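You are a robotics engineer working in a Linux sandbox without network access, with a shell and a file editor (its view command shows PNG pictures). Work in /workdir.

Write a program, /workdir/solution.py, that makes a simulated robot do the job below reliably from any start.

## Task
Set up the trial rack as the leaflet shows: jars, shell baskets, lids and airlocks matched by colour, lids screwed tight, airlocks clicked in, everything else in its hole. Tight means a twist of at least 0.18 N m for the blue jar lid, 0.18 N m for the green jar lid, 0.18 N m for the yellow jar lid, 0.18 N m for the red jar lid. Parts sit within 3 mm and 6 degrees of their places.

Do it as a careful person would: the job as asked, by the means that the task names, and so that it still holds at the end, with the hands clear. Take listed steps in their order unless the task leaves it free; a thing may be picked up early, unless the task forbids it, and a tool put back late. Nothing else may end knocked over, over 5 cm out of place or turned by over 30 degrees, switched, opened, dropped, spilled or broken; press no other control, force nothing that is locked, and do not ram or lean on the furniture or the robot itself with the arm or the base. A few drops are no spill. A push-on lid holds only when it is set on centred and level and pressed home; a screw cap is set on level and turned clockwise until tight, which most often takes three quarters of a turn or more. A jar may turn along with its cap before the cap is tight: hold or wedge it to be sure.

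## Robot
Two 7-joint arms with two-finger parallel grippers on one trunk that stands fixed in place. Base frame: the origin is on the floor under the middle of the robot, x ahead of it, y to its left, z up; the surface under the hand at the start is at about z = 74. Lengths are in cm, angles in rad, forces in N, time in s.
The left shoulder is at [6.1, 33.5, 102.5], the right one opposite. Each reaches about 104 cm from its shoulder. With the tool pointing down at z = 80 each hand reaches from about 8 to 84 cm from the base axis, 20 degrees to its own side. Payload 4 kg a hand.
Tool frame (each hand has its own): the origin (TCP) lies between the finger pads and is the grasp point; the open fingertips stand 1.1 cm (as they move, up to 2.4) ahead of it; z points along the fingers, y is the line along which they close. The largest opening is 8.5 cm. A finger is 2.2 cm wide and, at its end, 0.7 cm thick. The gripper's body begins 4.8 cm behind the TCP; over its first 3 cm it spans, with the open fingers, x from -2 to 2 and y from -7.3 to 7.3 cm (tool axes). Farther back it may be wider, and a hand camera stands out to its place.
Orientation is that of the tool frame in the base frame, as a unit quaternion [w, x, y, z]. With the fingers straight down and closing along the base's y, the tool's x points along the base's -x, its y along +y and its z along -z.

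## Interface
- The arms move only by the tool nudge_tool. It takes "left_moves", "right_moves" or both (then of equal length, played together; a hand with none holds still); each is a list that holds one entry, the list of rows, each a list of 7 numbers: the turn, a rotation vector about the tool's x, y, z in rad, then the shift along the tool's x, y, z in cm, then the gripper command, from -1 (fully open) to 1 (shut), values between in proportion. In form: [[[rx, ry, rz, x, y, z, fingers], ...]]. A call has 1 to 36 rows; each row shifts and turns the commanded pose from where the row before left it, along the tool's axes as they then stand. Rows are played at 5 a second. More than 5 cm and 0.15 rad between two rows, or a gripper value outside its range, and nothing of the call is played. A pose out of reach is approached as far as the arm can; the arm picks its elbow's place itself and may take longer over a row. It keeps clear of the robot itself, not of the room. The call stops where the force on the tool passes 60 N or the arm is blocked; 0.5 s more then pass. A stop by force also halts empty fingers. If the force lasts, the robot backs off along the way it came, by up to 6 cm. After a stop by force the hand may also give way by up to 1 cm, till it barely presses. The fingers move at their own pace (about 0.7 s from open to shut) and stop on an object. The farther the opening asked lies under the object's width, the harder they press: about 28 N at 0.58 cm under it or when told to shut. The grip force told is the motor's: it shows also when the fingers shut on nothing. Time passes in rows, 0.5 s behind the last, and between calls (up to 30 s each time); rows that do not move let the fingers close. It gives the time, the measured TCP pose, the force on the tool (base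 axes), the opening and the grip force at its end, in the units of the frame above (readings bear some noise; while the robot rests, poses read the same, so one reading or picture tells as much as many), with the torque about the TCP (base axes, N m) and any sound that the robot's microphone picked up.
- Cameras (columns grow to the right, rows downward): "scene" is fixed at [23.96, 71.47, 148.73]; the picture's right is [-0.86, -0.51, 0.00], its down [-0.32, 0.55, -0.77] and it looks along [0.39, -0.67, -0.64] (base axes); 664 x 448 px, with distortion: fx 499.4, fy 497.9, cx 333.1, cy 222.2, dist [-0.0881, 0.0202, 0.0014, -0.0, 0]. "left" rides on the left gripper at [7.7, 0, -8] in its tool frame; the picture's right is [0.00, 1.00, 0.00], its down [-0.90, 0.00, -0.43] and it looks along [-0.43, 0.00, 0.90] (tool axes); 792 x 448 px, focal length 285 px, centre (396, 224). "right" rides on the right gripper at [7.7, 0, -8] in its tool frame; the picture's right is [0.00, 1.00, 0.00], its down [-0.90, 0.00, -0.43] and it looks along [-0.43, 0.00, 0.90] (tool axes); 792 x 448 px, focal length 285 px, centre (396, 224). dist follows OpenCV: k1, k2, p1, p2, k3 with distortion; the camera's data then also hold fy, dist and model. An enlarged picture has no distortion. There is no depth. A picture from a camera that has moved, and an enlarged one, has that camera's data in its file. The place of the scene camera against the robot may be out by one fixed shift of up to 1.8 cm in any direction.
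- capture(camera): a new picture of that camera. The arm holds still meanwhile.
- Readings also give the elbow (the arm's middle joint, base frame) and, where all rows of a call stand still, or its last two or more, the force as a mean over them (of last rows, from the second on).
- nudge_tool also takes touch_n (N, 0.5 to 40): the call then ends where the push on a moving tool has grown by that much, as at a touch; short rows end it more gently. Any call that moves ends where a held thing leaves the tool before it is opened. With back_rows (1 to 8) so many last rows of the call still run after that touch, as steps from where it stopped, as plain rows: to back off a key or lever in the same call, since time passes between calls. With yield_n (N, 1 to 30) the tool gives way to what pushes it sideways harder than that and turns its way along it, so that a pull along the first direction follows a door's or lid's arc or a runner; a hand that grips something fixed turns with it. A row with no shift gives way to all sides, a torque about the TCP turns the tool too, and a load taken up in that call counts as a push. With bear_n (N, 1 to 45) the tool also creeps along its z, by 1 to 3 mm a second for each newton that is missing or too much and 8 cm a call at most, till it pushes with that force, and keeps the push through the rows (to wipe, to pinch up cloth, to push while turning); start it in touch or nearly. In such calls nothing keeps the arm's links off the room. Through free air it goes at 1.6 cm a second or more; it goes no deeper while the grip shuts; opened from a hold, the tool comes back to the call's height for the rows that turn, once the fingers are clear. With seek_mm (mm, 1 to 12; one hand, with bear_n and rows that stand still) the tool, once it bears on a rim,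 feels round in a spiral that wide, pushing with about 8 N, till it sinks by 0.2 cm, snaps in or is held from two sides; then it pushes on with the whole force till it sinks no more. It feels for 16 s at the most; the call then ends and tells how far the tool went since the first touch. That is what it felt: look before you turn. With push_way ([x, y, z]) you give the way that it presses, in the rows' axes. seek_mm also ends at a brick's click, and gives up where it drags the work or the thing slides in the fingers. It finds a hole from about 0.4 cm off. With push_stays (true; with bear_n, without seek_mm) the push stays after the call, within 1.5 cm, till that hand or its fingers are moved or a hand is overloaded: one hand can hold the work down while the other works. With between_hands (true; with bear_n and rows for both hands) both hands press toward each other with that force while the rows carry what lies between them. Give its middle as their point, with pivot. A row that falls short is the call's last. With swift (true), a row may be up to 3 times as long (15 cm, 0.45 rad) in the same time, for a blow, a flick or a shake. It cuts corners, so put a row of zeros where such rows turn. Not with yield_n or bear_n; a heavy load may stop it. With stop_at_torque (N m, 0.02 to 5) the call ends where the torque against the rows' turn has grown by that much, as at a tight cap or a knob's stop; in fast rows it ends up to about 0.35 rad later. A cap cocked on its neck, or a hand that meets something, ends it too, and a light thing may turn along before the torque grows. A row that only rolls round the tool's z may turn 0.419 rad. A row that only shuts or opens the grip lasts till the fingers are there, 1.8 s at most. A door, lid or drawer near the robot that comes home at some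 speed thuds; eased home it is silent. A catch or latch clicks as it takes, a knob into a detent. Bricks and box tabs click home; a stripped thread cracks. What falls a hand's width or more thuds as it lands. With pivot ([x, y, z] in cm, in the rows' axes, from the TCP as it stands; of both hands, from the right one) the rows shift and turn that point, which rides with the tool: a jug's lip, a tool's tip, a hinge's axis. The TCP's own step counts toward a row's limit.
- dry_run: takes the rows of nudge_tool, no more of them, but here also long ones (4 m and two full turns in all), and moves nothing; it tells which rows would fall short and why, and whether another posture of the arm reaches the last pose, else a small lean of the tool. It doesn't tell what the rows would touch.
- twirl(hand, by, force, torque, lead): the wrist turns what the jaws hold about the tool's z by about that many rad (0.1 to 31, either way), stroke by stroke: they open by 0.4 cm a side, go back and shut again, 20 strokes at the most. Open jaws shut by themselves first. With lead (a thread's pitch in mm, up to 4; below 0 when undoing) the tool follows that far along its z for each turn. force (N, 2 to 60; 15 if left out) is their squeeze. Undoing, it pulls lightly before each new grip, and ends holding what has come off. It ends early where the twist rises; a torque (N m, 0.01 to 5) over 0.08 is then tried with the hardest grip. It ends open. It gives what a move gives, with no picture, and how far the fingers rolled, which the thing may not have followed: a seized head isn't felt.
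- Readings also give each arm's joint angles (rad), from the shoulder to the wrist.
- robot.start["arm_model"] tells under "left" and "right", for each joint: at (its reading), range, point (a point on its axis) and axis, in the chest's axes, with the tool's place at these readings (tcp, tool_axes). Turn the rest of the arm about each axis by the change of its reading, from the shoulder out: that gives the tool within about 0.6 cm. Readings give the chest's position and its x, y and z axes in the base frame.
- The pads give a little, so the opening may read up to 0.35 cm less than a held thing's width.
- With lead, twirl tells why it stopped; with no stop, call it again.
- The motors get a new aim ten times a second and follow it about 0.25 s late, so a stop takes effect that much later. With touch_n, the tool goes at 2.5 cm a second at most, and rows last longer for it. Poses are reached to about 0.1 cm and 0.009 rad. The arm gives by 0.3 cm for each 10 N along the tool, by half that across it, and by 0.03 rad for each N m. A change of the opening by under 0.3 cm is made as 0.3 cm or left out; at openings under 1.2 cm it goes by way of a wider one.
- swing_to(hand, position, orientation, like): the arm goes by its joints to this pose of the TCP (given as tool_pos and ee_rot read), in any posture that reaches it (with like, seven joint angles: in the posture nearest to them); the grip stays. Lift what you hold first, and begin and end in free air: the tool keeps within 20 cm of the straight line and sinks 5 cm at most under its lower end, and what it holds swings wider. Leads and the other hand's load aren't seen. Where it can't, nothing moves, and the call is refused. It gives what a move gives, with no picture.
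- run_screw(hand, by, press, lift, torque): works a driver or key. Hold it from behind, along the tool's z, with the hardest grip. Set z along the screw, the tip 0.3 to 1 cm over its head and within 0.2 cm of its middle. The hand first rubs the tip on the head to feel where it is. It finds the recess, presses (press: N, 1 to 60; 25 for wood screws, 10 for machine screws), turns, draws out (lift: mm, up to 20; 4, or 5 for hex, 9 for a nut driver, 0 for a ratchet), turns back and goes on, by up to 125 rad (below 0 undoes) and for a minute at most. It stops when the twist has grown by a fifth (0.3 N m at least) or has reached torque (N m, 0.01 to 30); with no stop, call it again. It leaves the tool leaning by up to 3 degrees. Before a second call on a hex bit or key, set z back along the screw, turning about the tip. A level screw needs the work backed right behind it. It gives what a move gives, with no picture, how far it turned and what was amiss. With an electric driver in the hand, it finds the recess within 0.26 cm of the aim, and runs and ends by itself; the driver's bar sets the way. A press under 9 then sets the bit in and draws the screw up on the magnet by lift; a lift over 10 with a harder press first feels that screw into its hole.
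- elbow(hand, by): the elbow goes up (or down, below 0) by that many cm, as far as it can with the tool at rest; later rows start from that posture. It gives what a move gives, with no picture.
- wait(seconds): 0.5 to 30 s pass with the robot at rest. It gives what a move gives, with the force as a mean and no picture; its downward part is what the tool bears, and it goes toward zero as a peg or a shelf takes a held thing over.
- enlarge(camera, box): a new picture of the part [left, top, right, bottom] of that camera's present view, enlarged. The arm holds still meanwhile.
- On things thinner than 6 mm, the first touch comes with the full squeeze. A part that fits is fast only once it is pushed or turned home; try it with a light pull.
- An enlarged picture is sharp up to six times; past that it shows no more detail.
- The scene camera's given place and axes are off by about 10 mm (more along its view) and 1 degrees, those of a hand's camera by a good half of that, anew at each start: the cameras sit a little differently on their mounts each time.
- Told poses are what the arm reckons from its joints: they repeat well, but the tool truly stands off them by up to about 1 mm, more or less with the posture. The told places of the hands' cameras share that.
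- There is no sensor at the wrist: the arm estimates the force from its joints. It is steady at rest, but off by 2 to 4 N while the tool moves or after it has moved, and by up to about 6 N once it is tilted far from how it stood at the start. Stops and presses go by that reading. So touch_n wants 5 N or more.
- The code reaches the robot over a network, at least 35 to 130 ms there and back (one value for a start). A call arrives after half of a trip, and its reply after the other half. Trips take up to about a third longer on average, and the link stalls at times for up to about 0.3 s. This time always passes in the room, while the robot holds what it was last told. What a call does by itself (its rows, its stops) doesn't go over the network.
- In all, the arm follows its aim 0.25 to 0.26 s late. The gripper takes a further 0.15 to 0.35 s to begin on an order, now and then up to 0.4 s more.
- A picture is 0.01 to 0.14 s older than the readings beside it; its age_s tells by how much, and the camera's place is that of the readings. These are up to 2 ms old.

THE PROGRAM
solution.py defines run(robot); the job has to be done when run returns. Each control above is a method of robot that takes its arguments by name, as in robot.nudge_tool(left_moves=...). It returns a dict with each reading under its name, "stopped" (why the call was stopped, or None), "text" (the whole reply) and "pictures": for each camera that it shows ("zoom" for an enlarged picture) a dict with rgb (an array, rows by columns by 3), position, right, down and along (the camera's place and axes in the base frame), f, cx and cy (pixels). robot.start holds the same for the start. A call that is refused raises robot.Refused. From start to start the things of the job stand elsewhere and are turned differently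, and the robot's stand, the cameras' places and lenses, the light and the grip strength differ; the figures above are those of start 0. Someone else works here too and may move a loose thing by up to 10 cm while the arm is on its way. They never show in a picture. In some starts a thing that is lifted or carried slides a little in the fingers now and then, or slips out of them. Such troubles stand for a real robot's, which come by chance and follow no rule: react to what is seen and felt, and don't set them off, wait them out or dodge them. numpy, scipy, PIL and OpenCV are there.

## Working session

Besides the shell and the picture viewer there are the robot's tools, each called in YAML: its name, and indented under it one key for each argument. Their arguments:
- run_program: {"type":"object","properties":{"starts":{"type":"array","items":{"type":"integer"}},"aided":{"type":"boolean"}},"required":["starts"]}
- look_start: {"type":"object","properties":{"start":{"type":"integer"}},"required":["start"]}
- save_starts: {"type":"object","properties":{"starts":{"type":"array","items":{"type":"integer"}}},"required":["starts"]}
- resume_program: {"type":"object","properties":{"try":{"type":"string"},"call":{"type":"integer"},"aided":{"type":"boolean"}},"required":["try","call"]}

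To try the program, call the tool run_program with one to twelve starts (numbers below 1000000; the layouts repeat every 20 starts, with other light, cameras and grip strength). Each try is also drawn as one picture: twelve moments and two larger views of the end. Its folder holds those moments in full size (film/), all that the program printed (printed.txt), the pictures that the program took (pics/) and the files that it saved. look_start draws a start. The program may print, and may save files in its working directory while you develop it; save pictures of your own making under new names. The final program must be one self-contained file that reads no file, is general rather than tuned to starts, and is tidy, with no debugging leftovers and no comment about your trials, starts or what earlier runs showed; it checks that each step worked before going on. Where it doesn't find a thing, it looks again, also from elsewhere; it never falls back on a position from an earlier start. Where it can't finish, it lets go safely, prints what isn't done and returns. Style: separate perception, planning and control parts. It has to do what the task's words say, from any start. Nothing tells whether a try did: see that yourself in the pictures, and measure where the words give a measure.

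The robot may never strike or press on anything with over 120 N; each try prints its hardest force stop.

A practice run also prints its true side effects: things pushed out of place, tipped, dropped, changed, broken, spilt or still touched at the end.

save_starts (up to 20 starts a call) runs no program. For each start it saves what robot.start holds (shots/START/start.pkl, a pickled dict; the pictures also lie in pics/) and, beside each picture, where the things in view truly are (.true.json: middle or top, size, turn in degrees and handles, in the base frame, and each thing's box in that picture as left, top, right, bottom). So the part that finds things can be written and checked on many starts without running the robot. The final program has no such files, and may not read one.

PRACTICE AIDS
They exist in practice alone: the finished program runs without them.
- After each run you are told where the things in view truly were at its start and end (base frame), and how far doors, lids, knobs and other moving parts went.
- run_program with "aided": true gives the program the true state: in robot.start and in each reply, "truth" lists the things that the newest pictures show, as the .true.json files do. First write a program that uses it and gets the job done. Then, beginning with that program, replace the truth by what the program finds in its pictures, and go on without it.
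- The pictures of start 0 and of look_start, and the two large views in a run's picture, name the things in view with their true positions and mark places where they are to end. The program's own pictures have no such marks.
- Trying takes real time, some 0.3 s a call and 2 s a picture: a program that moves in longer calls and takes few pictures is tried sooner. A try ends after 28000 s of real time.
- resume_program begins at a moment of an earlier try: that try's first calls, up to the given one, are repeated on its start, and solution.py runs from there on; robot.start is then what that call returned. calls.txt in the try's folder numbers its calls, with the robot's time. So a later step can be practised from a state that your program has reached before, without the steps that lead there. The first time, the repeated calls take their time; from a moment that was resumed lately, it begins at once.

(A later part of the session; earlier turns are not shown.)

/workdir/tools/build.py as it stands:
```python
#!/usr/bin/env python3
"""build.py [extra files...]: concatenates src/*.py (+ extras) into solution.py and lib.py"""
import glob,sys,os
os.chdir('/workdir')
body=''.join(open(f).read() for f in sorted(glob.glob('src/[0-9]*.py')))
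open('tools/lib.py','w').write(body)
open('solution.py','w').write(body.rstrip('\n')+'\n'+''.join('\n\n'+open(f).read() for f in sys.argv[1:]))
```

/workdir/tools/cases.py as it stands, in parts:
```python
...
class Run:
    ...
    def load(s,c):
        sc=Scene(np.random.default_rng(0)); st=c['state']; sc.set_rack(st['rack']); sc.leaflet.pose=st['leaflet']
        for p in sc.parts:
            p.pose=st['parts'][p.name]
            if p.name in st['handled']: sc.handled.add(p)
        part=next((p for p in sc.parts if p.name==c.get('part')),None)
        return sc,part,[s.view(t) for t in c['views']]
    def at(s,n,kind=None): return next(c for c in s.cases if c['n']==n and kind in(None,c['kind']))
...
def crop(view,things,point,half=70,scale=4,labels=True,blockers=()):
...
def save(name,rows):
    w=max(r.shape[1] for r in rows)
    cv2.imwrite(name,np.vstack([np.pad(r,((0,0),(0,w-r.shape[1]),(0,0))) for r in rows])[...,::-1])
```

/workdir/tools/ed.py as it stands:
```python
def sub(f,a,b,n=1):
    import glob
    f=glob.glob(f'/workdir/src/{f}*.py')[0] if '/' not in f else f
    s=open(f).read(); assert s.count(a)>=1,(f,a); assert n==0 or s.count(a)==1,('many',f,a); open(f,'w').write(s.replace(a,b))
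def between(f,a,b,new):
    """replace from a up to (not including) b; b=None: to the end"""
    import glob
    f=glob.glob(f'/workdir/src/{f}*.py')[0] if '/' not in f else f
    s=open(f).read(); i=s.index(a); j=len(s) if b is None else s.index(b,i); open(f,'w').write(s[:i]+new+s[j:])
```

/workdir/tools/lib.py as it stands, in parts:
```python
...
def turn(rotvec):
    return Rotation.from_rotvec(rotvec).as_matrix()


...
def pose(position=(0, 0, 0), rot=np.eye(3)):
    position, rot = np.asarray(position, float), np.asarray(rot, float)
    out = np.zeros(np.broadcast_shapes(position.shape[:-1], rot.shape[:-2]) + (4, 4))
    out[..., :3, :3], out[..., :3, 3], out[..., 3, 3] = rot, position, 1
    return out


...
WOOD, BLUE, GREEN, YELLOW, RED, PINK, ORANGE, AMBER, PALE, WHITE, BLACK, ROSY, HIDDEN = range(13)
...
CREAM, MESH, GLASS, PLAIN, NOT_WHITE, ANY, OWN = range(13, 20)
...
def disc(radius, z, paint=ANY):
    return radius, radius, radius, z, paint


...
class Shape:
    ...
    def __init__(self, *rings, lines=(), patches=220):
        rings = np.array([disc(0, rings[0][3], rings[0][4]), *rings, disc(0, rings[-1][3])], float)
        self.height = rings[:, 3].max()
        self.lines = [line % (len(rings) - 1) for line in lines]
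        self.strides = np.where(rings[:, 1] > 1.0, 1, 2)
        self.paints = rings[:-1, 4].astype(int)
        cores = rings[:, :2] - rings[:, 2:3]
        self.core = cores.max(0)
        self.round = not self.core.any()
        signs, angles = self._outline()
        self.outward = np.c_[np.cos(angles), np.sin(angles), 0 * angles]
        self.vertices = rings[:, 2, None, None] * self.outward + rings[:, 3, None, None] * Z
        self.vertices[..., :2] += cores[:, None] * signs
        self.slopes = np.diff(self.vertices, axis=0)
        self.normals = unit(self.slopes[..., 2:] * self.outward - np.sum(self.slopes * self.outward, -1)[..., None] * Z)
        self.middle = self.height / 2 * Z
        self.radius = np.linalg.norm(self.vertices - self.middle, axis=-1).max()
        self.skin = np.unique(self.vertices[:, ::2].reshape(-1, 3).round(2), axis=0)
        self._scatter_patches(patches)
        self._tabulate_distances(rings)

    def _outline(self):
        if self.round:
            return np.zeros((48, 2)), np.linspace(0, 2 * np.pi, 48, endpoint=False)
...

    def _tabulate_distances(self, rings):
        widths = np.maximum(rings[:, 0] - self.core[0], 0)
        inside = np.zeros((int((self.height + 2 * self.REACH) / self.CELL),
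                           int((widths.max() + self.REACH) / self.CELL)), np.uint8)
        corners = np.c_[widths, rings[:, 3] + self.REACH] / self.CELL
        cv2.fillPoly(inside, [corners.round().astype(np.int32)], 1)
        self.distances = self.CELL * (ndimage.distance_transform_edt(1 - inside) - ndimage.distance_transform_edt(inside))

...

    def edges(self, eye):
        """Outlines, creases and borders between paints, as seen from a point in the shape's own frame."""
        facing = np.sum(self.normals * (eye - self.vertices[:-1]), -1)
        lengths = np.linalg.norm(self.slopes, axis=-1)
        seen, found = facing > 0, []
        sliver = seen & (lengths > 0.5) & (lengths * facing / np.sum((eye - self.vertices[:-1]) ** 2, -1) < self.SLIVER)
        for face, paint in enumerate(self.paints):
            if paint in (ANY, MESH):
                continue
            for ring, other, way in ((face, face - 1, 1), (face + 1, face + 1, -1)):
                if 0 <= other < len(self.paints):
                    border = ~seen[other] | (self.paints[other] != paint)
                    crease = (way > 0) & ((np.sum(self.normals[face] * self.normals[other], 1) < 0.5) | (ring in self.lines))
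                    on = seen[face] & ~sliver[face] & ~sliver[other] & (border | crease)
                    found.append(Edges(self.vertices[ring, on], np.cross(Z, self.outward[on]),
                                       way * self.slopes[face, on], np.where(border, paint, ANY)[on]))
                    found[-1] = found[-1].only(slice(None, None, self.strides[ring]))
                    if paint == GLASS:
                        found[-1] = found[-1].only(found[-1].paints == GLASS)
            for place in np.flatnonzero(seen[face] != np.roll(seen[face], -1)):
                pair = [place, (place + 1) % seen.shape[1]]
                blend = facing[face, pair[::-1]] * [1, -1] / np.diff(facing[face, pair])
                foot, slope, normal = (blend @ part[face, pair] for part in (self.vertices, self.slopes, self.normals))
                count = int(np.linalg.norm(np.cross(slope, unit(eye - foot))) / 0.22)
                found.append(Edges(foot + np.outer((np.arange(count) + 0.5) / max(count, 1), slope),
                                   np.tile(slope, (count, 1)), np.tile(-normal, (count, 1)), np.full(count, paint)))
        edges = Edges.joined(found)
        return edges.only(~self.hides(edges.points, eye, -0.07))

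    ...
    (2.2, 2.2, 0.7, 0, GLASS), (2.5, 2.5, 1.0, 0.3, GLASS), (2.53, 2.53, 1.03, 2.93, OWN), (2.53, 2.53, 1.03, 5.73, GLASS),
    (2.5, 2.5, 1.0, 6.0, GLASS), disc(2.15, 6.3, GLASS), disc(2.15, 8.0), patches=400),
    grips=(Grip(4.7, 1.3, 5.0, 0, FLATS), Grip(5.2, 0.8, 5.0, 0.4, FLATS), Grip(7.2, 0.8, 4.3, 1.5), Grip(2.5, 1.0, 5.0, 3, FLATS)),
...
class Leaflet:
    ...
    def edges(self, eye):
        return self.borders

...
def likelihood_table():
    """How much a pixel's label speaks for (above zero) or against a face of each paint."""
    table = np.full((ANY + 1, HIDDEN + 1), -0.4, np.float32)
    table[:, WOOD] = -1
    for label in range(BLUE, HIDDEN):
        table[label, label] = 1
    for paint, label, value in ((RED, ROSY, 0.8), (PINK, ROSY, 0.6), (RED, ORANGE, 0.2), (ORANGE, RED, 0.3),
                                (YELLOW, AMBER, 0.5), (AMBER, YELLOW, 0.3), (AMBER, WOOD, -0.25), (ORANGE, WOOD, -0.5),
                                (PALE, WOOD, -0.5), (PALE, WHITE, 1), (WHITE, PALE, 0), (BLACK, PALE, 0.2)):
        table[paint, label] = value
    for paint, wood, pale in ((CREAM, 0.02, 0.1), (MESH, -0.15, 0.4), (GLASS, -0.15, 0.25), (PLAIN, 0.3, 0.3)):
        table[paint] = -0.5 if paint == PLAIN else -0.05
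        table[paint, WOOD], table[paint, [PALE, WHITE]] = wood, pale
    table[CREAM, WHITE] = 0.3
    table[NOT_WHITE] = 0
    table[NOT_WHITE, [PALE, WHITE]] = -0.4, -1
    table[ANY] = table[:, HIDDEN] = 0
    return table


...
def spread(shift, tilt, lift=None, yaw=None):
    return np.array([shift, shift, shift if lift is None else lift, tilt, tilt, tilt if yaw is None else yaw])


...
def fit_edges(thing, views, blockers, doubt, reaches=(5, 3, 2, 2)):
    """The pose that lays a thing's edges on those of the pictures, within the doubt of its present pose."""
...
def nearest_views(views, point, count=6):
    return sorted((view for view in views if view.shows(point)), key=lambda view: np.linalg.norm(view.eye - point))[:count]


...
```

```bash
cd /workdir; sed -n '105,132p' runs/013_start7/dev.txt | grep -v anchor | cut -c1-300; echo == 12; sed -n '222,240p;275,320p' runs/013_start12/dev.txt | grep -v anchor | cut -c1-330
```

```text
[256 597s]   bear 14.0 {} gap 0.35
[260 600s]   refit 2 sup 0.86 n114 share 0.95 [ 0.08  0.11 -0.04  0.99 -0.3  -0.  ] red basket [ 72.09 -22.67  81.47] tilt1.0 yaw75 truth[ 72.1 -22.7  81.5] tilt0 yaw-50.0 over -0.04
[263 619s] MOVE 0.5s ('blue lid [50.43 23.84 76.75] tilt0.0 yaw14 truth[50.4 23.8 76.8] tilt0 yaw124.0', 'left', 'cost 0.2 tilt 10', 2.0, 7.0, 'seat')
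[265 623s]   refit 1 sup 0.96 n110 share 0.73 [-0.07 -0.06 -0.   -0.01 -0.07 -0.  ] blue lid [50.36 23.78 76.75] tilt0.1 yaw14 truth[50.4 23.8 76.8] tilt0 yaw124.0 over inf
[268 631s]   took 5.27
[272 639s]   held 2 sup 0.79 in tool [-0.03  0.05 -0.24  0.7   1.37  0.32] blue lid [72.06  2.62 89.33] tilt1.4 yaw15 truth[72.   2.7 89.4] tilt1 yaw124.0
[274 645s]   call nudge_tool left {'touch_n': 6.0} [72.08, 2.76, 85.89] F [-1.8, 1.4, 0.7] T [-0.2, -0.38, 0.3] o 5.27 ['touch']
[274 645s]   touch gap -0.03
[278 647s]   refit 2 sup 0.82 n199 share 0.93 [-0.14 -0.03 -0.1   0.04 -0.46 -0.02] blue lid [71.97  2.67 84.95] tilt0.4 yaw15 truth[71.9  2.7 85. ] tilt0 yaw124.0 over -0.10
[282 663s]   refit 1 sup 0.96 n109 share 0.96 [-0.04 -0.04 -0.    0.02 -0.04  0.12] blue lid [71.93  2.62 84.95] tilt0.5 yaw15 truth[71.9  2.7 85. ] tilt0 yaw124.0 over -0.10
[286 680s]   call nudge_tool left {'stop_at_torque': 0.27} [71.93, 2.87, 85.98] F [-1.0, -0.3, -0.9] T [-0.01, -0.18, 0.12] o 5.39 []
[290 696s]   call nudge_tool left {'stop_at_torque': 0.27} [71.86, 2.89, 85.92] F [-0.6, 0.4, -1.4] T [0.14, -0.17, 0.06] o 5.39 []
[294 706s]   call nudge_tool left {'stop_at_torque': 0.27} [71.68, 2.65, 85.9] F [-1.1, 0.3, -0.8] T [-0.15, 0.02, 0.07] o 5.39 ['stopped in row 11 (left hand): the torque grew by the amount asked; the commanded pose is now the measured one']
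[298 709s]   refit 1 sup 0.95 n102 share 1.00 [ 0.1   0.07 -0.23 -0.39 -0.54 -0.01] blue lid [72.03  2.69 84.65] tilt1.1 yaw15 truth[72.   2.7 84.8] tilt0 yaw-79.0 over -0.40
[298 709s] SCREWED blue lid False True
[299 714s] MOVE 0.4s ('green lid [ 51.58 -29.63  76.82] tilt0.0 yaw40 truth[ 51.6 -29.6  76.8] tilt0 yaw-80.0', 'right', 'cost 0.3 tilt 10', 2.0, 7.0, 'seat')
[301 719s]   refit 1 sup 0.96 n108 share 0.92 [-0.04 -0.03 -0.01  0.04 -0.03  0.03] green lid [ 51.53 -29.66  76.81] tilt0.0 yaw40 truth[ 51.6 -29.6  76.8] tilt0 yaw-80.0 over inf
[304 726s]   took 5.39
[308 734s]   held 2 sup 0.83 in tool [ 0.11  0.02  0.   -0.05  1.1  -0.01] green lid [72.25 -5.75 88.95] tilt1.2 yaw45 truth[72.2 -5.7 89. ] tilt0 yaw-76.0
== 12
[384 1050s]   refit 2 sup 0.97 n198 share 1.00 [ 0.05 -0.03 -0.06 -0.   -0.07 -0.03] funnel [49.53 14.48 78.8 ] tilt0.0 yaw-75 truth[49.6 14.4 78.8] tilt0 yaw-35.0 over -0.06
[386 1059s] MOVE 32.6s ('bottle [ 71.3  -17.8   76.21] tilt90.1 yaw1 truth[ 71.4 -17.8  76.1] tilt90 yaw-87.0', 'right', 'cost 4.1 tilt 90', 5.2, 5.8, 'REST [38.85 33.   74.96] [0. 0. 1.]')
[388 1094s]   refit 1 sup 0.81 n230 share 0.70 [-0.03  0.05  0.   -0.05  1.04 -0.2 ] bottle [ 71.27 -17.74  76.21] tilt91.2 yaw1 truth[ 71.4 -17.8  76.1] tilt90 yaw-87.0 over inf
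[391 1102s]   took 4.13
[392 1108s]   call nudge_tool right {} [42.85, 25.59, 99.19] F [-1.0, 0.7, 0.9] T [-0.39, 0.3, -0.11] o 4.13 ['right hand out of reach, approached as far as the arm can: row 22 (row 22: the arm would meet the other arm; short by 2.1 cm and 0.052 rad)']
[392 1108s] MISHAP the right hand did not get through (it fell short)
[395 1117s]   held 1 sup 0.91 in tool [ 0.06 -0.03  0.   -0.    0.76 -0.25] bottle [36.69 -4.99 79.11] tilt89.0 yaw-120 truth[36.8 -5.  79. ] tilt89 yaw90.0
[397 1121s]   call nudge_tool right {'touch_n': 6.0} [36.58, -4.76, 78.12] F [-4.1, -4.0, 0.0] T [0.37, -0.65, 0.26] o 4.13 ['touch']
[397 1121s]   touch gap 0.04
[400 1123s]   refit 1 sup 0.85 n228 share 0.78 [ 0.06 -0.29  0.03  0.   -0.59  0.15] bottle [36.96 -5.29 77.1 ] tilt90.6 yaw-119 truth[37.  -5.3 77. ] tilt90 yaw90.0 over inf
[433 1183s] update 1s 12 missing [] found []
[433 1183s] MOVE 69.1s ('bottle [36.96 -5.29 77.1 ] tilt90.6 yaw-119 truth[37.  -5.3 77. ] tilt90 yaw90.0', 'right', 'cost 2.6 tilt 62', 5.2, 5.8, 'REST [ 52.92 -12.23  77.06] [-0. -1.  0.]')
[435 1219s]   refit 1 sup 0.89 n229 share 0.70 [-0.04  0.02 -0.05  0.01  1.22 -0.43] bottle [36.92 -5.27 77.05] tilt89.4 yaw-120 truth[37.  -5.3 77. ] tilt90 yaw90.0 over inf
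[438 1226s]   took 4.16
[488 1338s]   held 2 sup 0.79 in tool [-0.01  0.03 -0.06 -0.68  0.35 -1.83] marker [49.48 -2.32 82.25] tilt0.8 yaw2 truth[49.3 -2.4 82.6] tilt4 yaw-88.0
[491 1339s]   held 2 sup 0.76 in tool [-0.01 -0.   -0.03  0.03  0.44 -0.23] marker [49.43 -2.49 83.11] tilt0.7 yaw0 truth[49.2 -2.5 83.4] tilt4 yaw-90.0
[493 1343s]   call nudge_tool left {'touch_n': 6.0} [49.16, -2.46, 83.42] F [-0.6, -0.8, 2.1] T [0.14, -0.16, 0.19] o 4.51 ['touch']
[493 1343s]   touch gap 1.80
[494 1345s]   call nudge_tool left {'bear_n': 14.0} [49.27, -2.51, 83.39] F [-1.2, 1.0, 12.9] T [0.22, -0.2, 0.15] o 4.51 []
[494 1345s]   bear 14.0 {} gap 1.77
[497 1346s]   held 2 sup 0.78 in tool [-0.    0.    0.   -0.01  1.56  0.2 ] marker [49.37 -2.41 82.21] tilt1.6 yaw-0 truth[49.1 -2.4 82.6] tilt4 yaw-90.0
[500 1348s]   held 2 sup 0.74 in tool [ 0.01 -0.04 -0.19  0.69  1.79 -1.22] marker [49.49 -2.55 83.16] tilt2.5 yaw1 truth[49.3 -2.5 83.3] tilt3 yaw-90.0
[503 1349s]   held 2 sup 0.82 in tool [-0.01 -0.   -0.03  0.13  0.67  0.66] marker [49.45 -2.46 83.06] tilt0.6 yaw-1 truth[49.3 -2.5 83.2] tilt1 yaw-91.0
[505 1353s]   call nudge_tool left {'touch_n': 6.0} [48.96, -2.46, 83.42] F [-0.5, 0.0, 2.1] T [-0.04, -0.04, 0.18] o 4.51 ['touch']
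[505 1353s]   touch gap 1.99
[506 1364s]   call nudge_tool left {'bear_n': 9.0, 'seek_mm': 4} [48.3, -3.29, 83.2] F [1.0, 0.0, 7.9] T [-0.12, -0.1, 0.16] o 4.51 ['the left tool went since the first touch: [-0.68, -0.84, -0.2]']
[506 1364s]   bear 9.0 {'seek_mm': 4} gap 1.77
[507 1366s]   call nudge_tool left {'bear_n': 14.0} [48.29, -3.29, 83.19] F [-0.3, 1.2, 13.1] T [-0.12, -0.05, 0.18] o 4.51 []
[507 1366s]   bear 14.0 {} gap 1.76
[508 1366s] MISHAP the marker did not go in
[511 1375s]   call nudge_tool left {'touch_n': 6.0} [48.75, -2.55, 83.23] F [-1.5, -1.5, 4.0] T [0.17, -0.19, 0.29] o 4.51 ['touch']
[545 1436s] update 4s 12 missing ['marker'] found []
[571 1492s] update 5s 24 missing ['marker'] found []
[571 1492s] MOVE 0.5s ('cup [33.55 21.31 77.2 ] tilt0.0 yaw-51 truth[33.7 21.3 77.2] tilt0 yaw123.0', 'left', 'cost 0.3 tilt 0', 3.8, 5.0, 'seat')
[573 1502s]   refit 1 sup 0.87 n133 share 0.85 [ 0.05  0.03  0.01  0.01  0.03 -0.  ] cup [33.6  21.34 77.2 ] tilt0.0 yaw-51 truth[33.7 21.3 77.2] tilt0 yaw123.0 over inf
[576 1508s]   took 3.36
[580 1515s]   held 2 sup 0.88 in tool [-0.04  0.01  0.02 -0.19  0.08  0.  ] cup [49.39  6.02 82.19] tilt0.2 yaw-45 truth[49.5  6.  82.1] tilt0 yaw130.0
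[582 1521s]   call nudge_tool left {'touch_n': 6.0} [49.56, 5.95, 80.94] F [-1.8, -0.2, 1.8] T [-0.02, -0.33, 0.26] o 3.36 ['touch']
[582 1521s]   touch gap 0.03
[586 1523s]   refit 2 sup 0.88 n182 share 0.89 [ 0.1  -0.01  0.05  0.34 -0.53  0.01] cup [49.59  6.01 78.09] tilt0.6 yaw-45 truth[49.7  6.  78. ] tilt0 yaw130.0 over 0.05
[588 1531s] MISHAP the marker is not to be seen
[621 1586s] update 4s 12 missing ['marker'] found []
[647 1642s] update 6s 24 missing ['marker'] found []
[647 1642s] MISHAP the marker is not to be seen
[680 1704s] update 5s 12 missing ['marker'] found []
[706 1761s] update 6s 24 missing ['marker'] found []
[706 1761s] END cpu 207
```

```bash
cd /workdir; echo == 13; sed -n '1,62p;178,210p' runs/013_start13/dev.txt | grep -v anchor | cut -c1-330; echo == 16; sed -n '1,3p;28,78p' runs/013_start16/dev.txt | grep -v anchor | cut -c1-300
```

```text
== 13
[38 80s] calibrate [54.07  5.01 77.91] 6 {'left': array([-0.27,  0.12, -0.69,  0.17, -0.15, -0.59]), 'right': array([ 0.33,  0.03,  0.57,  0.03, -0.19, -0.1 ])}
[38 80s] update 21s 12 missing [] found ['green airlock [70.92 48.79 75.44] tilt89.1 yaw-2 truth[70.9 48.8 75.4] tilt88 yaw-90.0', 'red airlock [ 43.38 -45.2   75.41] tilt88.9 yaw-70', 'cup [68.77 20.96 75.75] tilt90.3 yaw-0 truth[68.8 20.9 75.7] tilt90 yaw85.0']
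[38 80s] MOVE 0.3s ('blue jar [ 63.37 -18.89  78.87] tilt0.0 yaw-22 truth[ 63.2 -18.9  78.9] tilt0 yaw-112.0', 'right', 'cost 0.8 tilt 10', 5.2, 6.6, 'seat')
[40 108s]   refit 1 sup 0.80 n31 share 0.71 [-0.06 -0.05 -0.    0.   -0.01  0.43] blue jar [ 63.31 -18.94  78.87] tilt0.0 yaw-22 truth[ 63.2 -18.9  78.9] tilt0 yaw-112.0 over inf
[43 115s]   took 4.99
[47 122s]   held 2 sup 0.71 in tool [-0.02 -0.06  0.07  0.31 -1.28  0.44] blue jar [57.1  17.69 83.85] tilt1.3 yaw-0 truth[57.  17.8 84. ] tilt0 yaw-90.0
[49 126s]   call nudge_tool right {'touch_n': 6.0} [57.09, 17.45, 84.03] F [-0.5, 1.0, 0.7] T [-0.38, -0.11, 0.08] o 4.99 ['touch']
[49 126s]   touch gap 1.73
[50 128s]   call nudge_tool right {'bear_n': 14.0} [57.09, 17.4, 83.98] F [-2.9, -3.8, 12.9] T [-0.36, 0.01, 0.13] o 4.99 []
[50 128s]   bear 14.0 {} gap 1.68
[51 129s] MISHAP the right hand did not get through (it fell short)
[54 135s]   call nudge_tool right {'touch_n': 6.0} [57.08, 17.58, 84.16] F [-0.3, 1.3, 0.4] T [-0.47, 0.05, 0.08] o 4.99 ['touch']
[88 197s] update 4s 12 missing ['blue jar'] found []
[114 253s] update 5s 24 missing ['blue jar'] found []
[114 253s] MOVE 0.1s ('green jar [58.05 28.02 78.88] tilt0.0 yaw-179 truth[58.  28.  78.9] tilt0 yaw-90.0', 'left', 'cost 0.4 tilt 0', 5.2, 6.6, 'seat')
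[116 263s]   refit 1 sup 0.83 n37 share 0.76 [-0.02  0.08 -0.01  0.01  0.01  0.03] green jar [58.03 28.11 78.87] tilt0.0 yaw-179 truth[58.  28.  78.9] tilt0 yaw-90.0 over inf
[119 270s]   took 4.99
[123 277s]   held 2 sup 0.93 in tool [-0.01 -0.05  0.09 -0.43 -0.1  -0.04] green jar [57.13  9.28 83.8 ] tilt0.8 yaw-180 truth[57.   9.2 83.9] tilt0 yaw-90.0
[125 283s]   call nudge_tool left {'touch_n': 6.0} [56.97, 9.25, 82.18] F [-0.3, 0.7, 2.0] T [-0.04, -0.15, -0.11] o 4.99 ['touch']
[125 283s]   touch gap -0.10
[129 285s]   refit 2 sup 0.88 n84 share 0.79 [-0.03  0.02 -0.11 -0.12  0.41 -0.32] green jar [57.04  9.29 79.59] tilt0.5 yaw180 truth[57.   9.3 79.7] tilt0 yaw-91.0 over -0.11
[133 298s] MOVE 0.1s ('yellow jar [58.   36.05 78.91] tilt0.0 yaw0 truth[58.  36.  78.9] tilt0 yaw-90.0', 'left', 'cost 0.4 tilt 0', 5.2, 6.6, 'seat')
[135 302s]   refit 1 sup 0.83 n37 share 0.92 [ 0.03  0.04 -0.    0.01 -0.01  0.6 ] yellow jar [58.03 36.1  78.9 ] tilt0.0 yaw1 truth[58.  36.  78.9] tilt0 yaw-90.0 over inf
[138 308s]   took 4.99
[139 310s]   call nudge_tool left {} [58.06, 35.82, 92.46] F [0.2, 2.0, 1.4] T [-0.13, 0.1, -0.17] o 3.31 ['stopped in row 5 (left hand): the held thing left the tool; the commanded pose is now the measured one']
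[139 310s] MISHAP the left hand did not get through (stopped in row 5 (left hand): the held thing left the tool; the commanded pose is now the measured one)
[171 366s] update 5s 12 missing ['blue jar'] found ['yellow jar [57.95 36.35 78.91] tilt0.0 yaw86 truth[57.9 36.3 78.9] tilt0 yaw-94.0']
[199 426s] update 5s 24 missing ['blue jar'] found []
[199 426s] MOVE 0.1s ('yellow jar [57.95 36.35 78.91] tilt0.0 yaw86 truth[57.9 36.3 78.9] tilt0 yaw-94.0', 'left', 'cost 0.4 tilt 0', 5.2, 6.6, 'seat')
[201 435s]   refit 1 sup 0.85 n37 share 0.88 [ 0.03  0.07 -0.01  0.    0.    0.14] yellow jar [57.98 36.42 78.9 ] tilt0.0 yaw86 truth[57.9 36.3 78.9] tilt0 yaw-94.0 over inf
[204 441s]   took 4.99
[208 450s]   held 2 sup 0.90 in tool [-0.11  0.01  0.03 -0.2  -0.17 -0.08] yellow jar [57.1   0.68 83.92] tilt0.6 yaw90 truth[57.   0.7 84. ] tilt0 yaw-90.0
[210 455s]   call nudge_tool left {'touch_n': 6.0} [57.16, 0.87, 82.15] F [-1.4, 1.7, 1.0] T [-0.07, -0.38, -0.23] o 4.99 ['touch']
[210 455s]   touch gap -0.09
[214 458s]   refit 2 sup 0.86 n84 share 0.93 [ 0.06  0.06 -0.09 -0.34  0.49  0.6 ] yellow jar [57.14  0.83 79.62] tilt0.6 yaw91 truth[57.1  0.8 79.7] tilt0 yaw-90.0 over -0.09
[216 468s] MOVE 0.1s ('red jar [ 58.17 -26.06  78.89] tilt0.0 yaw-180 truth[ 58.  -26.   78.9] tilt0 yaw-90.0', 'right', 'cost 0.4 tilt 0', 5.2, 6.6, 'seat')
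[218 474s]   refit 1 sup 0.88 n37 share 0.83 [-0.07  0.03 -0.   -0.01  0.01 -0.17] red jar [ 58.11 -26.02  78.89] tilt0.0 yaw-180 truth[ 58.  -26.   78.9] tilt0 yaw-90.0 over inf
[221 480s]   took 4.99
[225 488s]   held 2 sup 0.80 in tool [-0.05 -0.02  0.01 -0.29  0.2   0.02] red jar [57.15 -7.68 83.91] tilt0.5 yaw-180 truth[57.1 -7.6 84. ] tilt0 yaw-90.0
[227 494s]   call nudge_tool right {'touch_n': 6.0} [57.08, -7.76, 82.12] F [0.0, -0.3, 1.2] T [0.08, -0.02, 0.04] o 4.99 ['touch']
[227 494s]   touch gap -0.15
[231 496s]   refit 2 sup 0.77 n69 share 1.00 [ 0.05 -0.02 -0.09 -0.24  0.46 -0.09] red jar [57.15 -7.75 79.63] tilt0.6 yaw-180 truth[57.1 -7.7 79.7] tilt0 yaw-90.0 over -0.09
[235 510s] MISHAP the blue jar is not to be seen
[266 562s] update 4s 12 missing ['blue jar'] found []
[294 621s] update 5s 24 missing ['blue jar'] found []
[294 621s] MISHAP the blue jar is not to be seen
[325 678s] update 4s 12 missing ['blue jar'] found []
[353 738s] update 6s 24 missing ['blue jar'] found []
[540 1314s]   call nudge_tool left {'touch_n': 6.0} [57.38, 10.77, 91.38] F [-1.9, 5.0, 2.2] T [0.41, 0.66, 0.6] o 2.96 ['touch']
[540 1314s]   touch gap 1.39
[541 1316s]   call nudge_tool left {'bear_n': 25} [57.36, 10.61, 90.81] F [-4.0, 1.5, 24.6] T [2.04, 0.56, 0.79] o 2.96 []
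[541 1316s]   bear 25 {} gap 0.82
[542 1317s]   call nudge_tool left {'bear_n': 32} [57.35, 10.51, 90.59] F [-3.3, 1.6, 30.9] T [2.75, 0.43, 0.76] o 2.96 []
[542 1317s]   bear 32 {} gap 0.60
[543 1318s] MISHAP the left hand did not get through (it fell short)
[547 1330s]   held 1 sup 0.86 in tool [-0.02  0.01  0.01  0.01  0.11 -0.07] green airlock [36.93 21.67 77.89] tilt89.5 yaw-127 truth[36.9 21.6 77.9] tilt90 yaw90.0
[549 1334s]   call nudge_tool left {'touch_n': 6.0} [35.4, 22.0, 77.8] F [-1.2, 1.3, 1.4] T [-0.22, -0.22, 0.1] o 2.96 ['touch']
[549 1334s]   touch gap -0.00
[552 1336s]   refit 1 sup 0.89 n80 share 0.88 [ 0.06  0.06  0.03  0.01  1.98 -0.36] green airlock [37.1  22.04 76.41] tilt88.0 yaw-129 truth[37.1 22.  76.3] tilt88 yaw89.0 over inf
[583 1394s] update 3s 12 missing ['blue jar'] found []
[613 1456s] update 6s 24 missing ['blue jar'] found []
[613 1456s] MOVE 58.2s ('green airlock [37.1  22.04 76.41] tilt88.0 yaw-129 truth[37.1 22.  76.3] tilt88 yaw89.0', 'left', 'cost 4.1 tilt 90', 5.2, 4.6, 'REST [59.02 30.92 76.36] [0. 1. 0.]')
[615 1490s]   refit 1 sup 0.96 n89 share 0.81 [ 0.03 -0.04 -0.01 -0.01 -2.51  0.23] green airlock [37.13 21.99 76.4 ] tilt90.5 yaw-126 truth[37.1 22.  76.3] tilt88 yaw89.0 over inf
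[618 1498s]   took 2.96
[620 1503s]   held 1 sup 0.80 in tool [-0.21  0.    0.55  0.   -5.57  0.21] green airlock [59.07 34.34 77.83] tilt84.6 yaw71 truth[59.  34.1 78.2] tilt88 yaw-1.0
[622 1504s]   held 1 sup 0.83 in tool [ 0.    0.    0.03 -0.01 -1.53  0.11] green airlock [59.02 33.92 78.3 ] tilt88.5 yaw70 truth[59.  33.7 78.7] tilt93 yaw1.0
[624 1508s]   call nudge_tool left {'touch_n': 6.0} [59.1, 36.1, 78.07] F [-1.2, 2.9, 1.0] T [-0.26, -0.05, -0.08] o 2.96 ['touch']
[624 1508s]   touch gap -0.16
[627 1510s]   refit 1 sup 0.70 n97 share 0.67 [-0.1  -0.07 -0.33  3.48  0.03  0.65] green airlock [58.92 33.94 76.04] tilt86.5 yaw71 truth[58.5 33.7 76.3] tilt88 yaw-1.0 over inf
[628 1514s] MOVE 1.2s ('green airlock [58.92 33.94 76.04] tilt86.5 yaw71 truth[58.5 33.7 76.3] tilt88 yaw-1.0', 'left', 'cost 2.4 tilt 30', 5.2, 4.6, 'seat')
[630 1519s]   refit 1 sup 0.87 n59 share 0.87 [-0.41 -0.24  0.07 -0.33 -0.02  0.77] green airlock [58.51 33.7  76.11] tilt86.8 yaw72 truth[58.5 33.7 76.3] tilt88 yaw-1.0 over inf
[633 1527s]   took 2.93
[634 1532s]   NO WATCHER
[635 1532s]   held 1 sup 0.98 in tool [ 0.07 -0.01 -0.01  0.23  0.64 -0.21] green airlock [57.08  9.31 91.55] tilt1.2 yaw60 truth[57.   9.2 91.5] tilt2 yaw-86.0
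[637 1536s]   call nudge_tool left {'touch_n': 6.0} [56.67, 8.75, 91.89] F [-2.2, 0.0, 0.1] T [0.04, -0.53, -0.12] o 2.93 ['touch']
== 16
[38 82s] calibrate [49.04 -9.92 77.92] 6 {'left': array([-0.22, -0.15, -0.06, -0.09, -0.57,  0.17]), 'right': array([-0.01,  0.17,  1.66, -0.13,  0.01, -0.2 ])}
[38 82s] update 20s 12 missing [] found ['blue jar [ 66.04 -33.21  76.53] tilt89.2 yaw-4 truth[ 66.  -33.3  76.5] tilt90 yaw-5.0', 'red lid [26.1  17.13 76.54] tilt18.1 yaw53']
[38 82s] MOVE 1.2s ('green jar [55.   11.8  78.89] tilt0.0 yaw-11 truth[55.  11.7 78.9] tilt0 yaw-101.0', 'left', 'cost 0.4 tilt 0', 5.2, 6.6, 'seat')
[83 200s]   held 2 sup 0.77 in tool [ 0.09  0.02  0.08  0.15  0.11 -0.01] red jar [ 52.17 -22.57  83.73] tilt0.4 yaw0 truth[ 52.1 -22.5  83.9] tilt0 yaw0.0
[85 206s]   call nudge_tool right {'touch_n': 6.0} [52.02, -22.74, 82.18] F [0.3, -1.3, 1.7] T [0.16, 0.1, 0.11] o 5.01 ['touch']
[85 206s]   touch gap -0.16
[89 208s]   refit 2 sup 0.72 n65 share 0.92 [ 0.1   0.   -0.19 -0.    0.44 -0.36] red jar [ 52.16 -22.66  79.52] tilt0.5 yaw-0 truth[ 52.  -22.7  79.7] tilt0 yaw0.0 over -0.19
[91 218s] MOVE 17.3s ('blue jar [ 66.04 -33.21  76.53] tilt89.2 yaw-4 truth[ 66.  -33.3  76.5] tilt90 yaw-5.0', 'right', 'cost 3.9 tilt 90', 4.7, 6.6, 'REST [ 34.95 -46.12  77.45] [-0.71 -0.71  0.  ]')
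[93 240s]   refit 1 sup 0.90 n36 share 0.96 [-0.08  0.03 -0.02 -0.23  1.01 -0.15] blue jar [ 65.95 -33.18  76.5 ] tilt90.2 yaw-4 truth[ 66.  -33.3  76.5] tilt90 yaw-5.0 over inf
[96 248s]   took 5.01
[98 255s]   held 1 sup 0.81 in tool [-0.36 -0.01  0.21 -0.12 -1.64 -0.29] blue jar [ 32.56 -48.69  79.21] tilt91.8 yaw-99 truth[ 32.1 -49.1  79.4] tilt90 yaw178.0
[100 256s]   held 1 sup 0.88 in tool [-0.05 -0.01  0.03 -0.03 -0.24  0.12] blue jar [ 32.17 -48.94  79.39] tilt90.2 yaw-101 truth[ 31.7 -49.3  79.6] tilt88 yaw-136.0
[102 260s]   call nudge_tool right {'touch_n': 6.0} [31.23, -49.75, 78.42] F [-0.4, 0.4, 1.5] T [-0.05, -0.13, 0.08] o 5.01 ['touch']
[102 260s]   touch gap -0.09
[105 262s]   refit 1 sup 0.33 n36 share 0.85 [ 0.07 -0.04 -0.01 -0.11 -0.09 -0.9 ] blue jar None truth[ 31.5 -49.4  77.4] tilt90 yaw-140.0 over inf
[105 262s] MISHAP the blue jar did not stay where it was put
[136 324s] update 2s 12 missing [] found ['blue jar [ 31.24 -49.75  77.41] tilt89.3 yaw35 truth[ 31.5 -49.4  77.4] tilt90 yaw-140.0']
[136 324s] MOVE 20.5s ('blue jar [ 31.24 -49.75  77.41] tilt89.3 yaw35 truth[ 31.5 -49.4  77.4] tilt90 yaw-140.0', 'right', 'cost 3.2 tilt 75', 4.7, 6.6, 'REST [56.8  21.92 77.45] [-0.71 -0.71  0.  ]')
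[138 355s]   refit 1 sup 0.88 n36 share 1.00 [ 0.02  0.02 -0.03 -0.61 -0.18  0.29] blue jar [ 31.26 -49.73  77.38] tilt89.6 yaw35 truth[ 31.5 -49.4  77.4] tilt90 yaw-140.0 over inf
[141 363s]   took 5.01
[144 373s]   held 1 sup 0.62 in tool [ 0.15  0.06  0.68  0.09 -4.98 -0.17] blue jar [54.29 19.31 78.81] tilt85.0 yaw-104 truth[54.  19.1 79.1] tilt93 yaw-129.0
[146 374s]   held 1 sup 0.82 in tool [ 0.17 -0.08 -0.23 -0.14  0.36  0.15] blue jar [54.04 19.12 79.76] tilt90.5 yaw-101 truth[53.7 18.7 79.8] tilt88 yaw47.0
[148 378s]   call nudge_tool right {'touch_n': 6.0} [52.97, 18.15, 78.47] F [-0.6, -1.6, 1.1] T [0.15, -0.22, 0.21] o 5.01 ['touch']
[148 378s]   touch gap 0.02
[151 381s]   refit 1 sup 0.80 n36 share 0.96 [ 0.1   0.21  0.03 -0.51 -0.16 -0.19] blue jar [54.07 19.3  77.47] tilt89.8 yaw-101 truth[53.7 18.8 77.4] tilt90 yaw53.0 over inf
[152 387s] MOVE 0.4s ('blue jar [54.07 19.3  77.47] tilt89.8 yaw-101 truth[53.7 18.8 77.4] tilt90 yaw53.0', 'left', 'cost 1.9 tilt 50', 4.7, 6.6, 'seat')
[154 393s]   refit 1 sup 0.88 n36 share 1.00 [ 0.04 -0.04  0.01  0.8  -0.28 -0.05] blue jar [54.11 19.26 77.49] tilt90.5 yaw-101 truth[53.7 18.8 77.4] tilt90 yaw53.0 over inf
[157 401s]   took 5.01
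[161 410s]   held 2 sup 0.89 in tool [-0.08  0.03  0.05  0.13 -0.1  -0.23] blue jar [52.1   2.72 83.93] tilt0.3 yaw-90 truth[52.   2.6 84.4] tilt180 yaw-90.0
[163 415s]   call nudge_tool left {'touch_n': 6.0} [51.93, 3.51, 80.75] F [4.2, 2.3, 0.9] T [-0.42, 0.47, -0.39] o 5.01 ['touch']
[163 415s]   touch gap -0.15
[167 418s]   refit 2 sup 0.46 n87 share 0.80 [-0.08 -0.04 -0.08 -1.08  2.03 -2.43] blue jar None truth[52.   2.8 79.9] tilt175 yaw-90.0 over inf
[167 418s] MISHAP the blue jar did not stay where it was put
[198 479s] update 4s 12 missing ['blue jar'] found []
[228 542s] update 5s 24 missing ['blue jar'] found []
[228 542s] MISHAP the blue jar is not to be seen
[257 596s] update 4s 12 missing ['blue jar'] found []
[287 660s] update 5s 24 missing ['blue jar'] found []
[287 660s] MISHAP the blue jar is not to be seen
[316 714s] update 3s 12 missing ['blue jar'] found []
```

```bash
cd /workdir; cat > /tmp/a.py <<'EOF'
from cases import *
rows=[]
R=Run('013_start16')
def flip(p): return p.at(p.pose @ pose(2 * p.kind.reversed_about * Z, turn(np.pi * X)))
tiles=[]
for n,kind in ((93,'refit'),(138,'refit'),(154,'refit'),(161,'held')):
    c=R.at(n,kind); sc,part,V=R.load(c)
    if kind=='held': part=part.at(c['pose'])
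    for v in V:
        tiles.append(crop(v,[part,flip(part)],part.middle,half=110 if kind=='refit' else 220,scale=2 if kind=='refit' else 1,labels=False))
c=R.at(136,'update'); sc,_,V=R.load(c); part=R.load(R.at(138,'refit'))[1]
for v in nearest_views(V,part.middle)[:3]: tiles.append(crop(v,[part,flip(part)],part.middle,half=55,scale=4,labels=False))
save('/tmp/a.png',[np.hstack(tiles[k:k+2]) for k in range(0,len(tiles),2)])
EOF
tools/py /tmp/a.py
```

```text
(no output)
```

View /tmp/a.png

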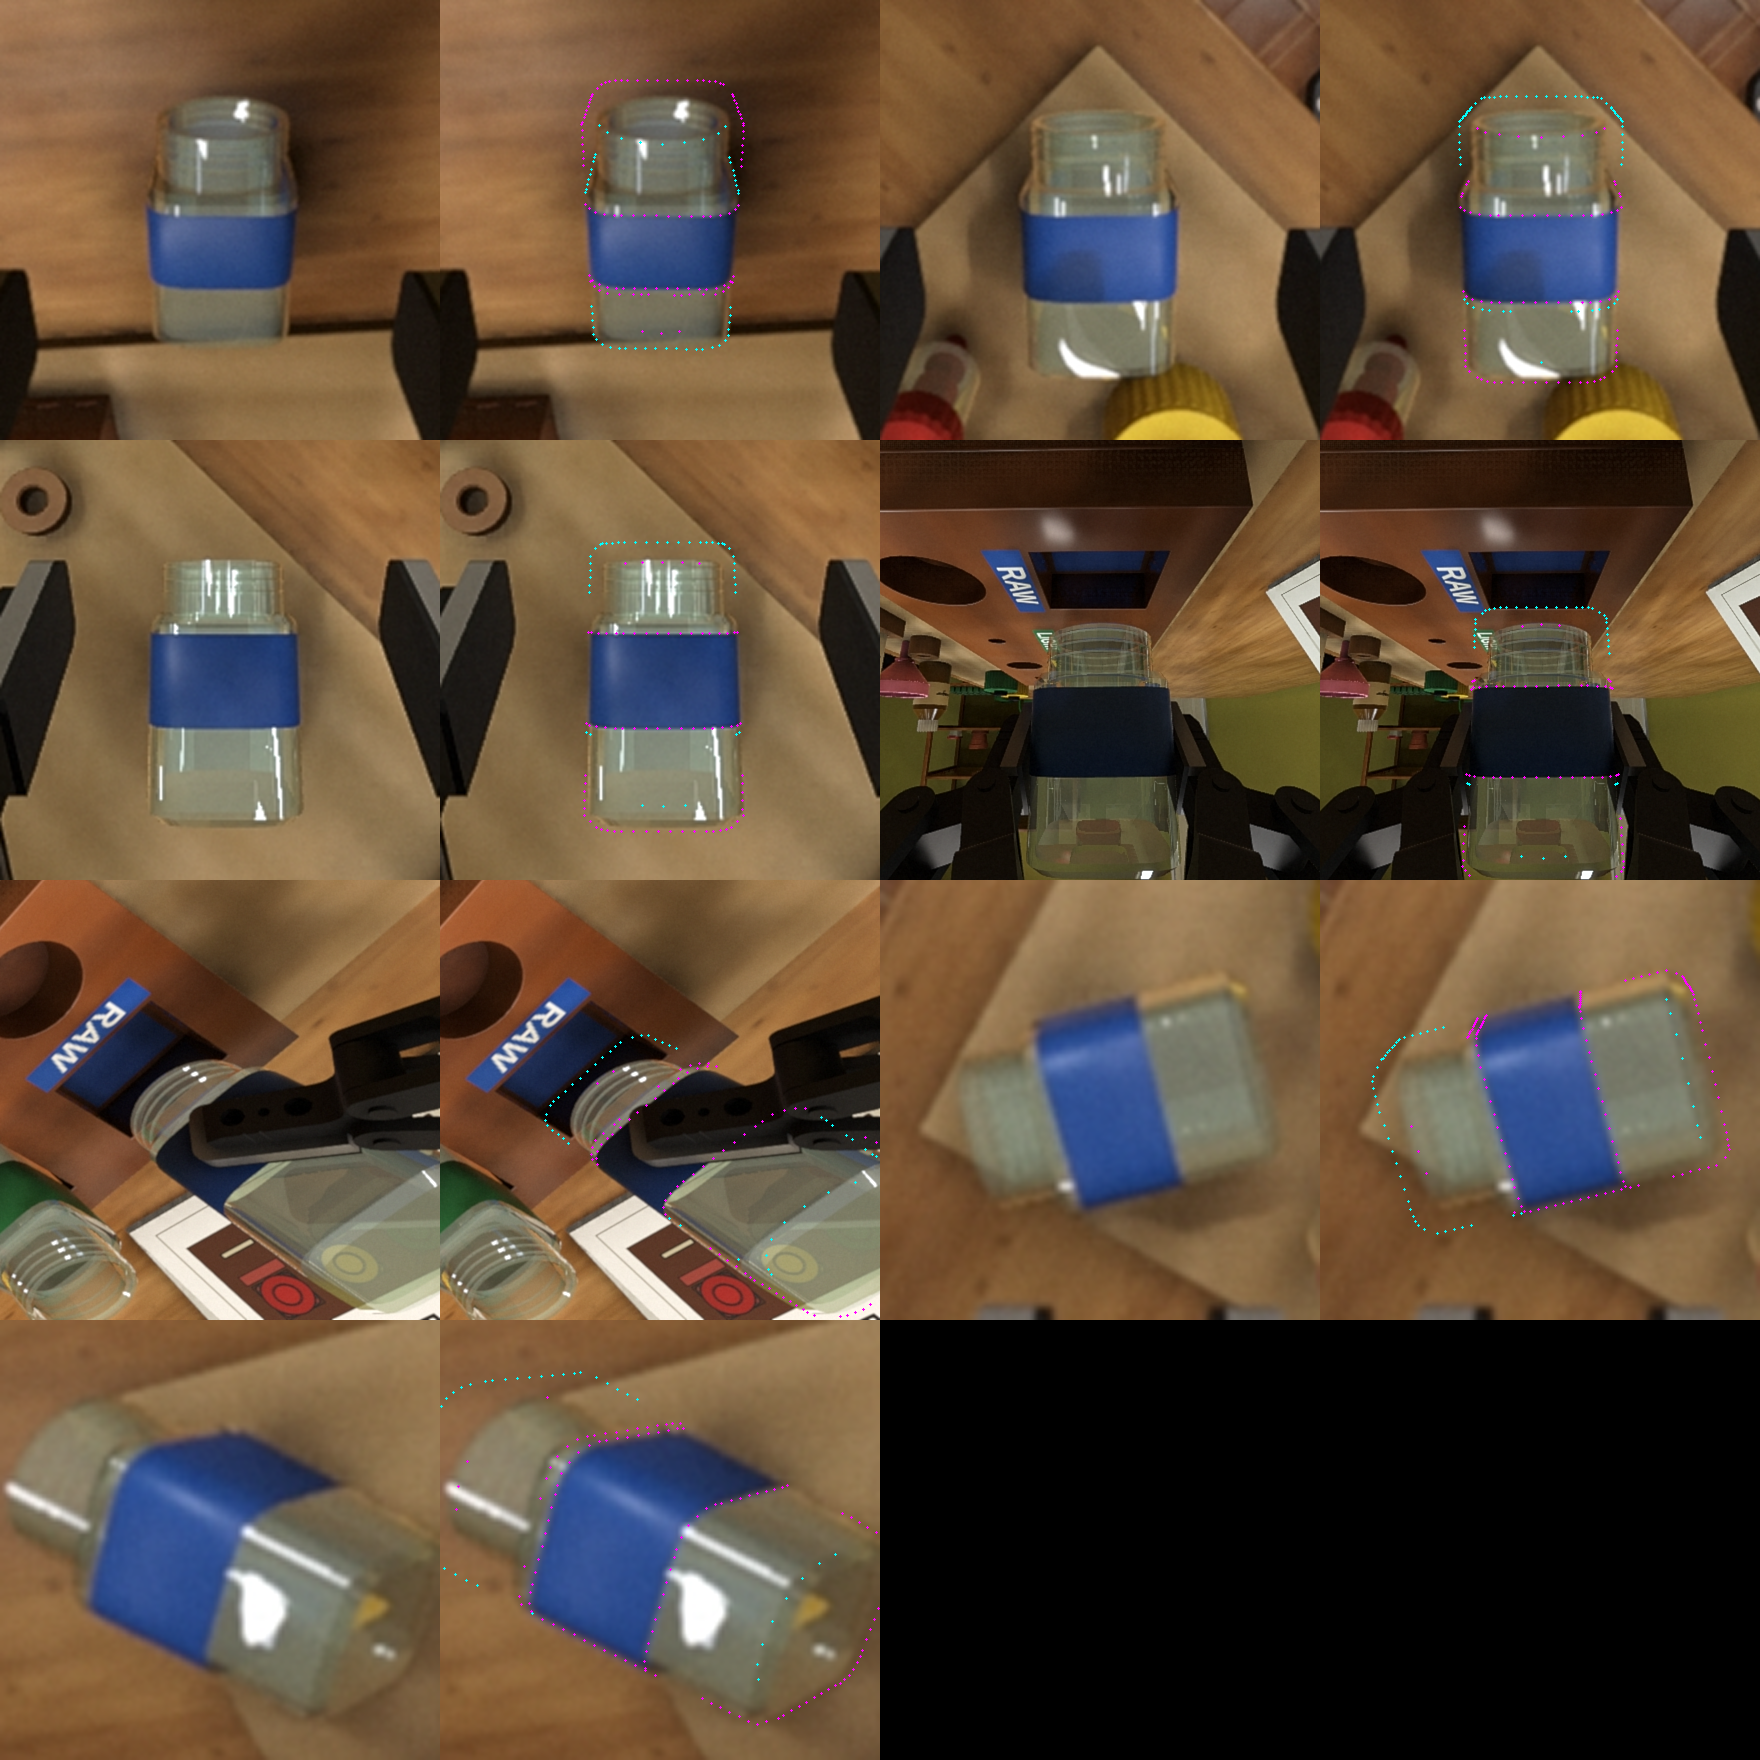

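```bash
cd /workdir/tools; cat > /tmp/e.py <<'EOF'
from ed import *
sub('20','''        self.core = cores.max(0)
        self.round = not self.core.any()
        signs, angles = self._outline()''','''        signs, angles = self._outline(cores.any())''')
sub('20','''        self._tabulate_distances(rings)

    def _outline(self):
        if self.round:''','''        self.tables = [(core, self._distance_table(rings[1:-1][np.all(np.isclose(cores[1:-1], core), 1)]))
                       for core in np.unique(cores[1:-1].round(6), axis=0)]

    @staticmethod
    def _outline(has_flats):
        if not has_flats:''')
between('20','    def _tabulate_distances','    def edges(self, eye):\n        """Outlines','''    def _distance_table(self, rings):
        """By height and by distance from the rectangle that these rings' corners are rounded about."""
        profile = np.r_[[[0, rings[0, 3]]], rings[:, 2:4], [[0, rings[-1, 3]]]] + [0, self.REACH]
        inside = np.zeros((int((self.height + 2 * self.REACH) / self.CELL),
                           int((profile[:, 0].max() + self.REACH) / self.CELL)), np.uint8)
        cv2.fillPoly(inside, [(profile / self.CELL).round().astype(np.int32)], 1)
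        return self.CELL * (ndimage.distance_transform_edt(1 - inside) - ndimage.distance_transform_edt(inside))

    def distance(self, points):
        """From the surface, below zero inside; it levels off at REACH."""
        distances = []
        for core, table in self.tables:
            out = np.linalg.norm(np.maximum(np.abs(points[..., :2]) - core, 0), axis=-1)
            rows = np.clip((points[..., 2] + self.REACH) / self.CELL + 0.5, 0, table.shape[0] - 1)
            distances.append(table[rows.astype(int), np.minimum(out / self.CELL + 0.5, table.shape[1] - 1).astype(int)])
        return functools.reduce(np.minimum, distances)

''')
sub('20','(2.5, 2.5, 1.0, 6.0, GLASS), disc(2.15, 6.3, GLASS)','(2.5, 2.5, 1.0, 6.0, GLASS), (2.2, 2.2, 0.7, 6.3, GLASS), disc(2.15, 6.3, GLASS)')
sub('30','(YELLOW, AMBER, 0.5),','(BLUE, BLACK, 0.2), (GREEN, BLACK, 0), (RED, BLACK, 0), (YELLOW, AMBER, 0.5),')
EOF
./py /tmp/e.py; python3 build.py; cat > /tmp/a.py <<'EOF'
from cases import *
R=Run('013_start16')
def flip(p): return p.at(p.pose @ pose(2 * p.kind.reversed_about * Z, turn(np.pi * X)))
tiles=[]
for n,kind in ((93,'refit'),(138,'refit'),(154,'refit'),(161,'held')):
    c=R.at(n,kind); sc,part,V=R.load(c)
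    if kind=='held': part=part.at(c['pose'])
    if n>93: part=flip(part)
    part=part.at(fit_edges(part,V,[],spread(0.3,0.03))[0])
    for v in V:
        tiles.append(crop(v,[part],part.middle,half=88 if kind=='refit' else 220,scale=5 if kind=='refit' else 2,labels=False)[:,880:])
R=Run('013_start13')
c=R.at(47,'held'); sc,part,V=R.load(c); part=part.at(c['pose']); part=part.at(fit_edges(part,V,[],spread(0.3,0.03))[0])
tiles.append(crop(V[1],[part],part.middle,half=220,scale=2,labels=False)[:,880:])
save('/tmp/a.png',[np.hstack(tiles[k:k+3]) for k in range(0,len(tiles),3)])
EOF
./py /tmp/a.py
```

```text
(no output)
```

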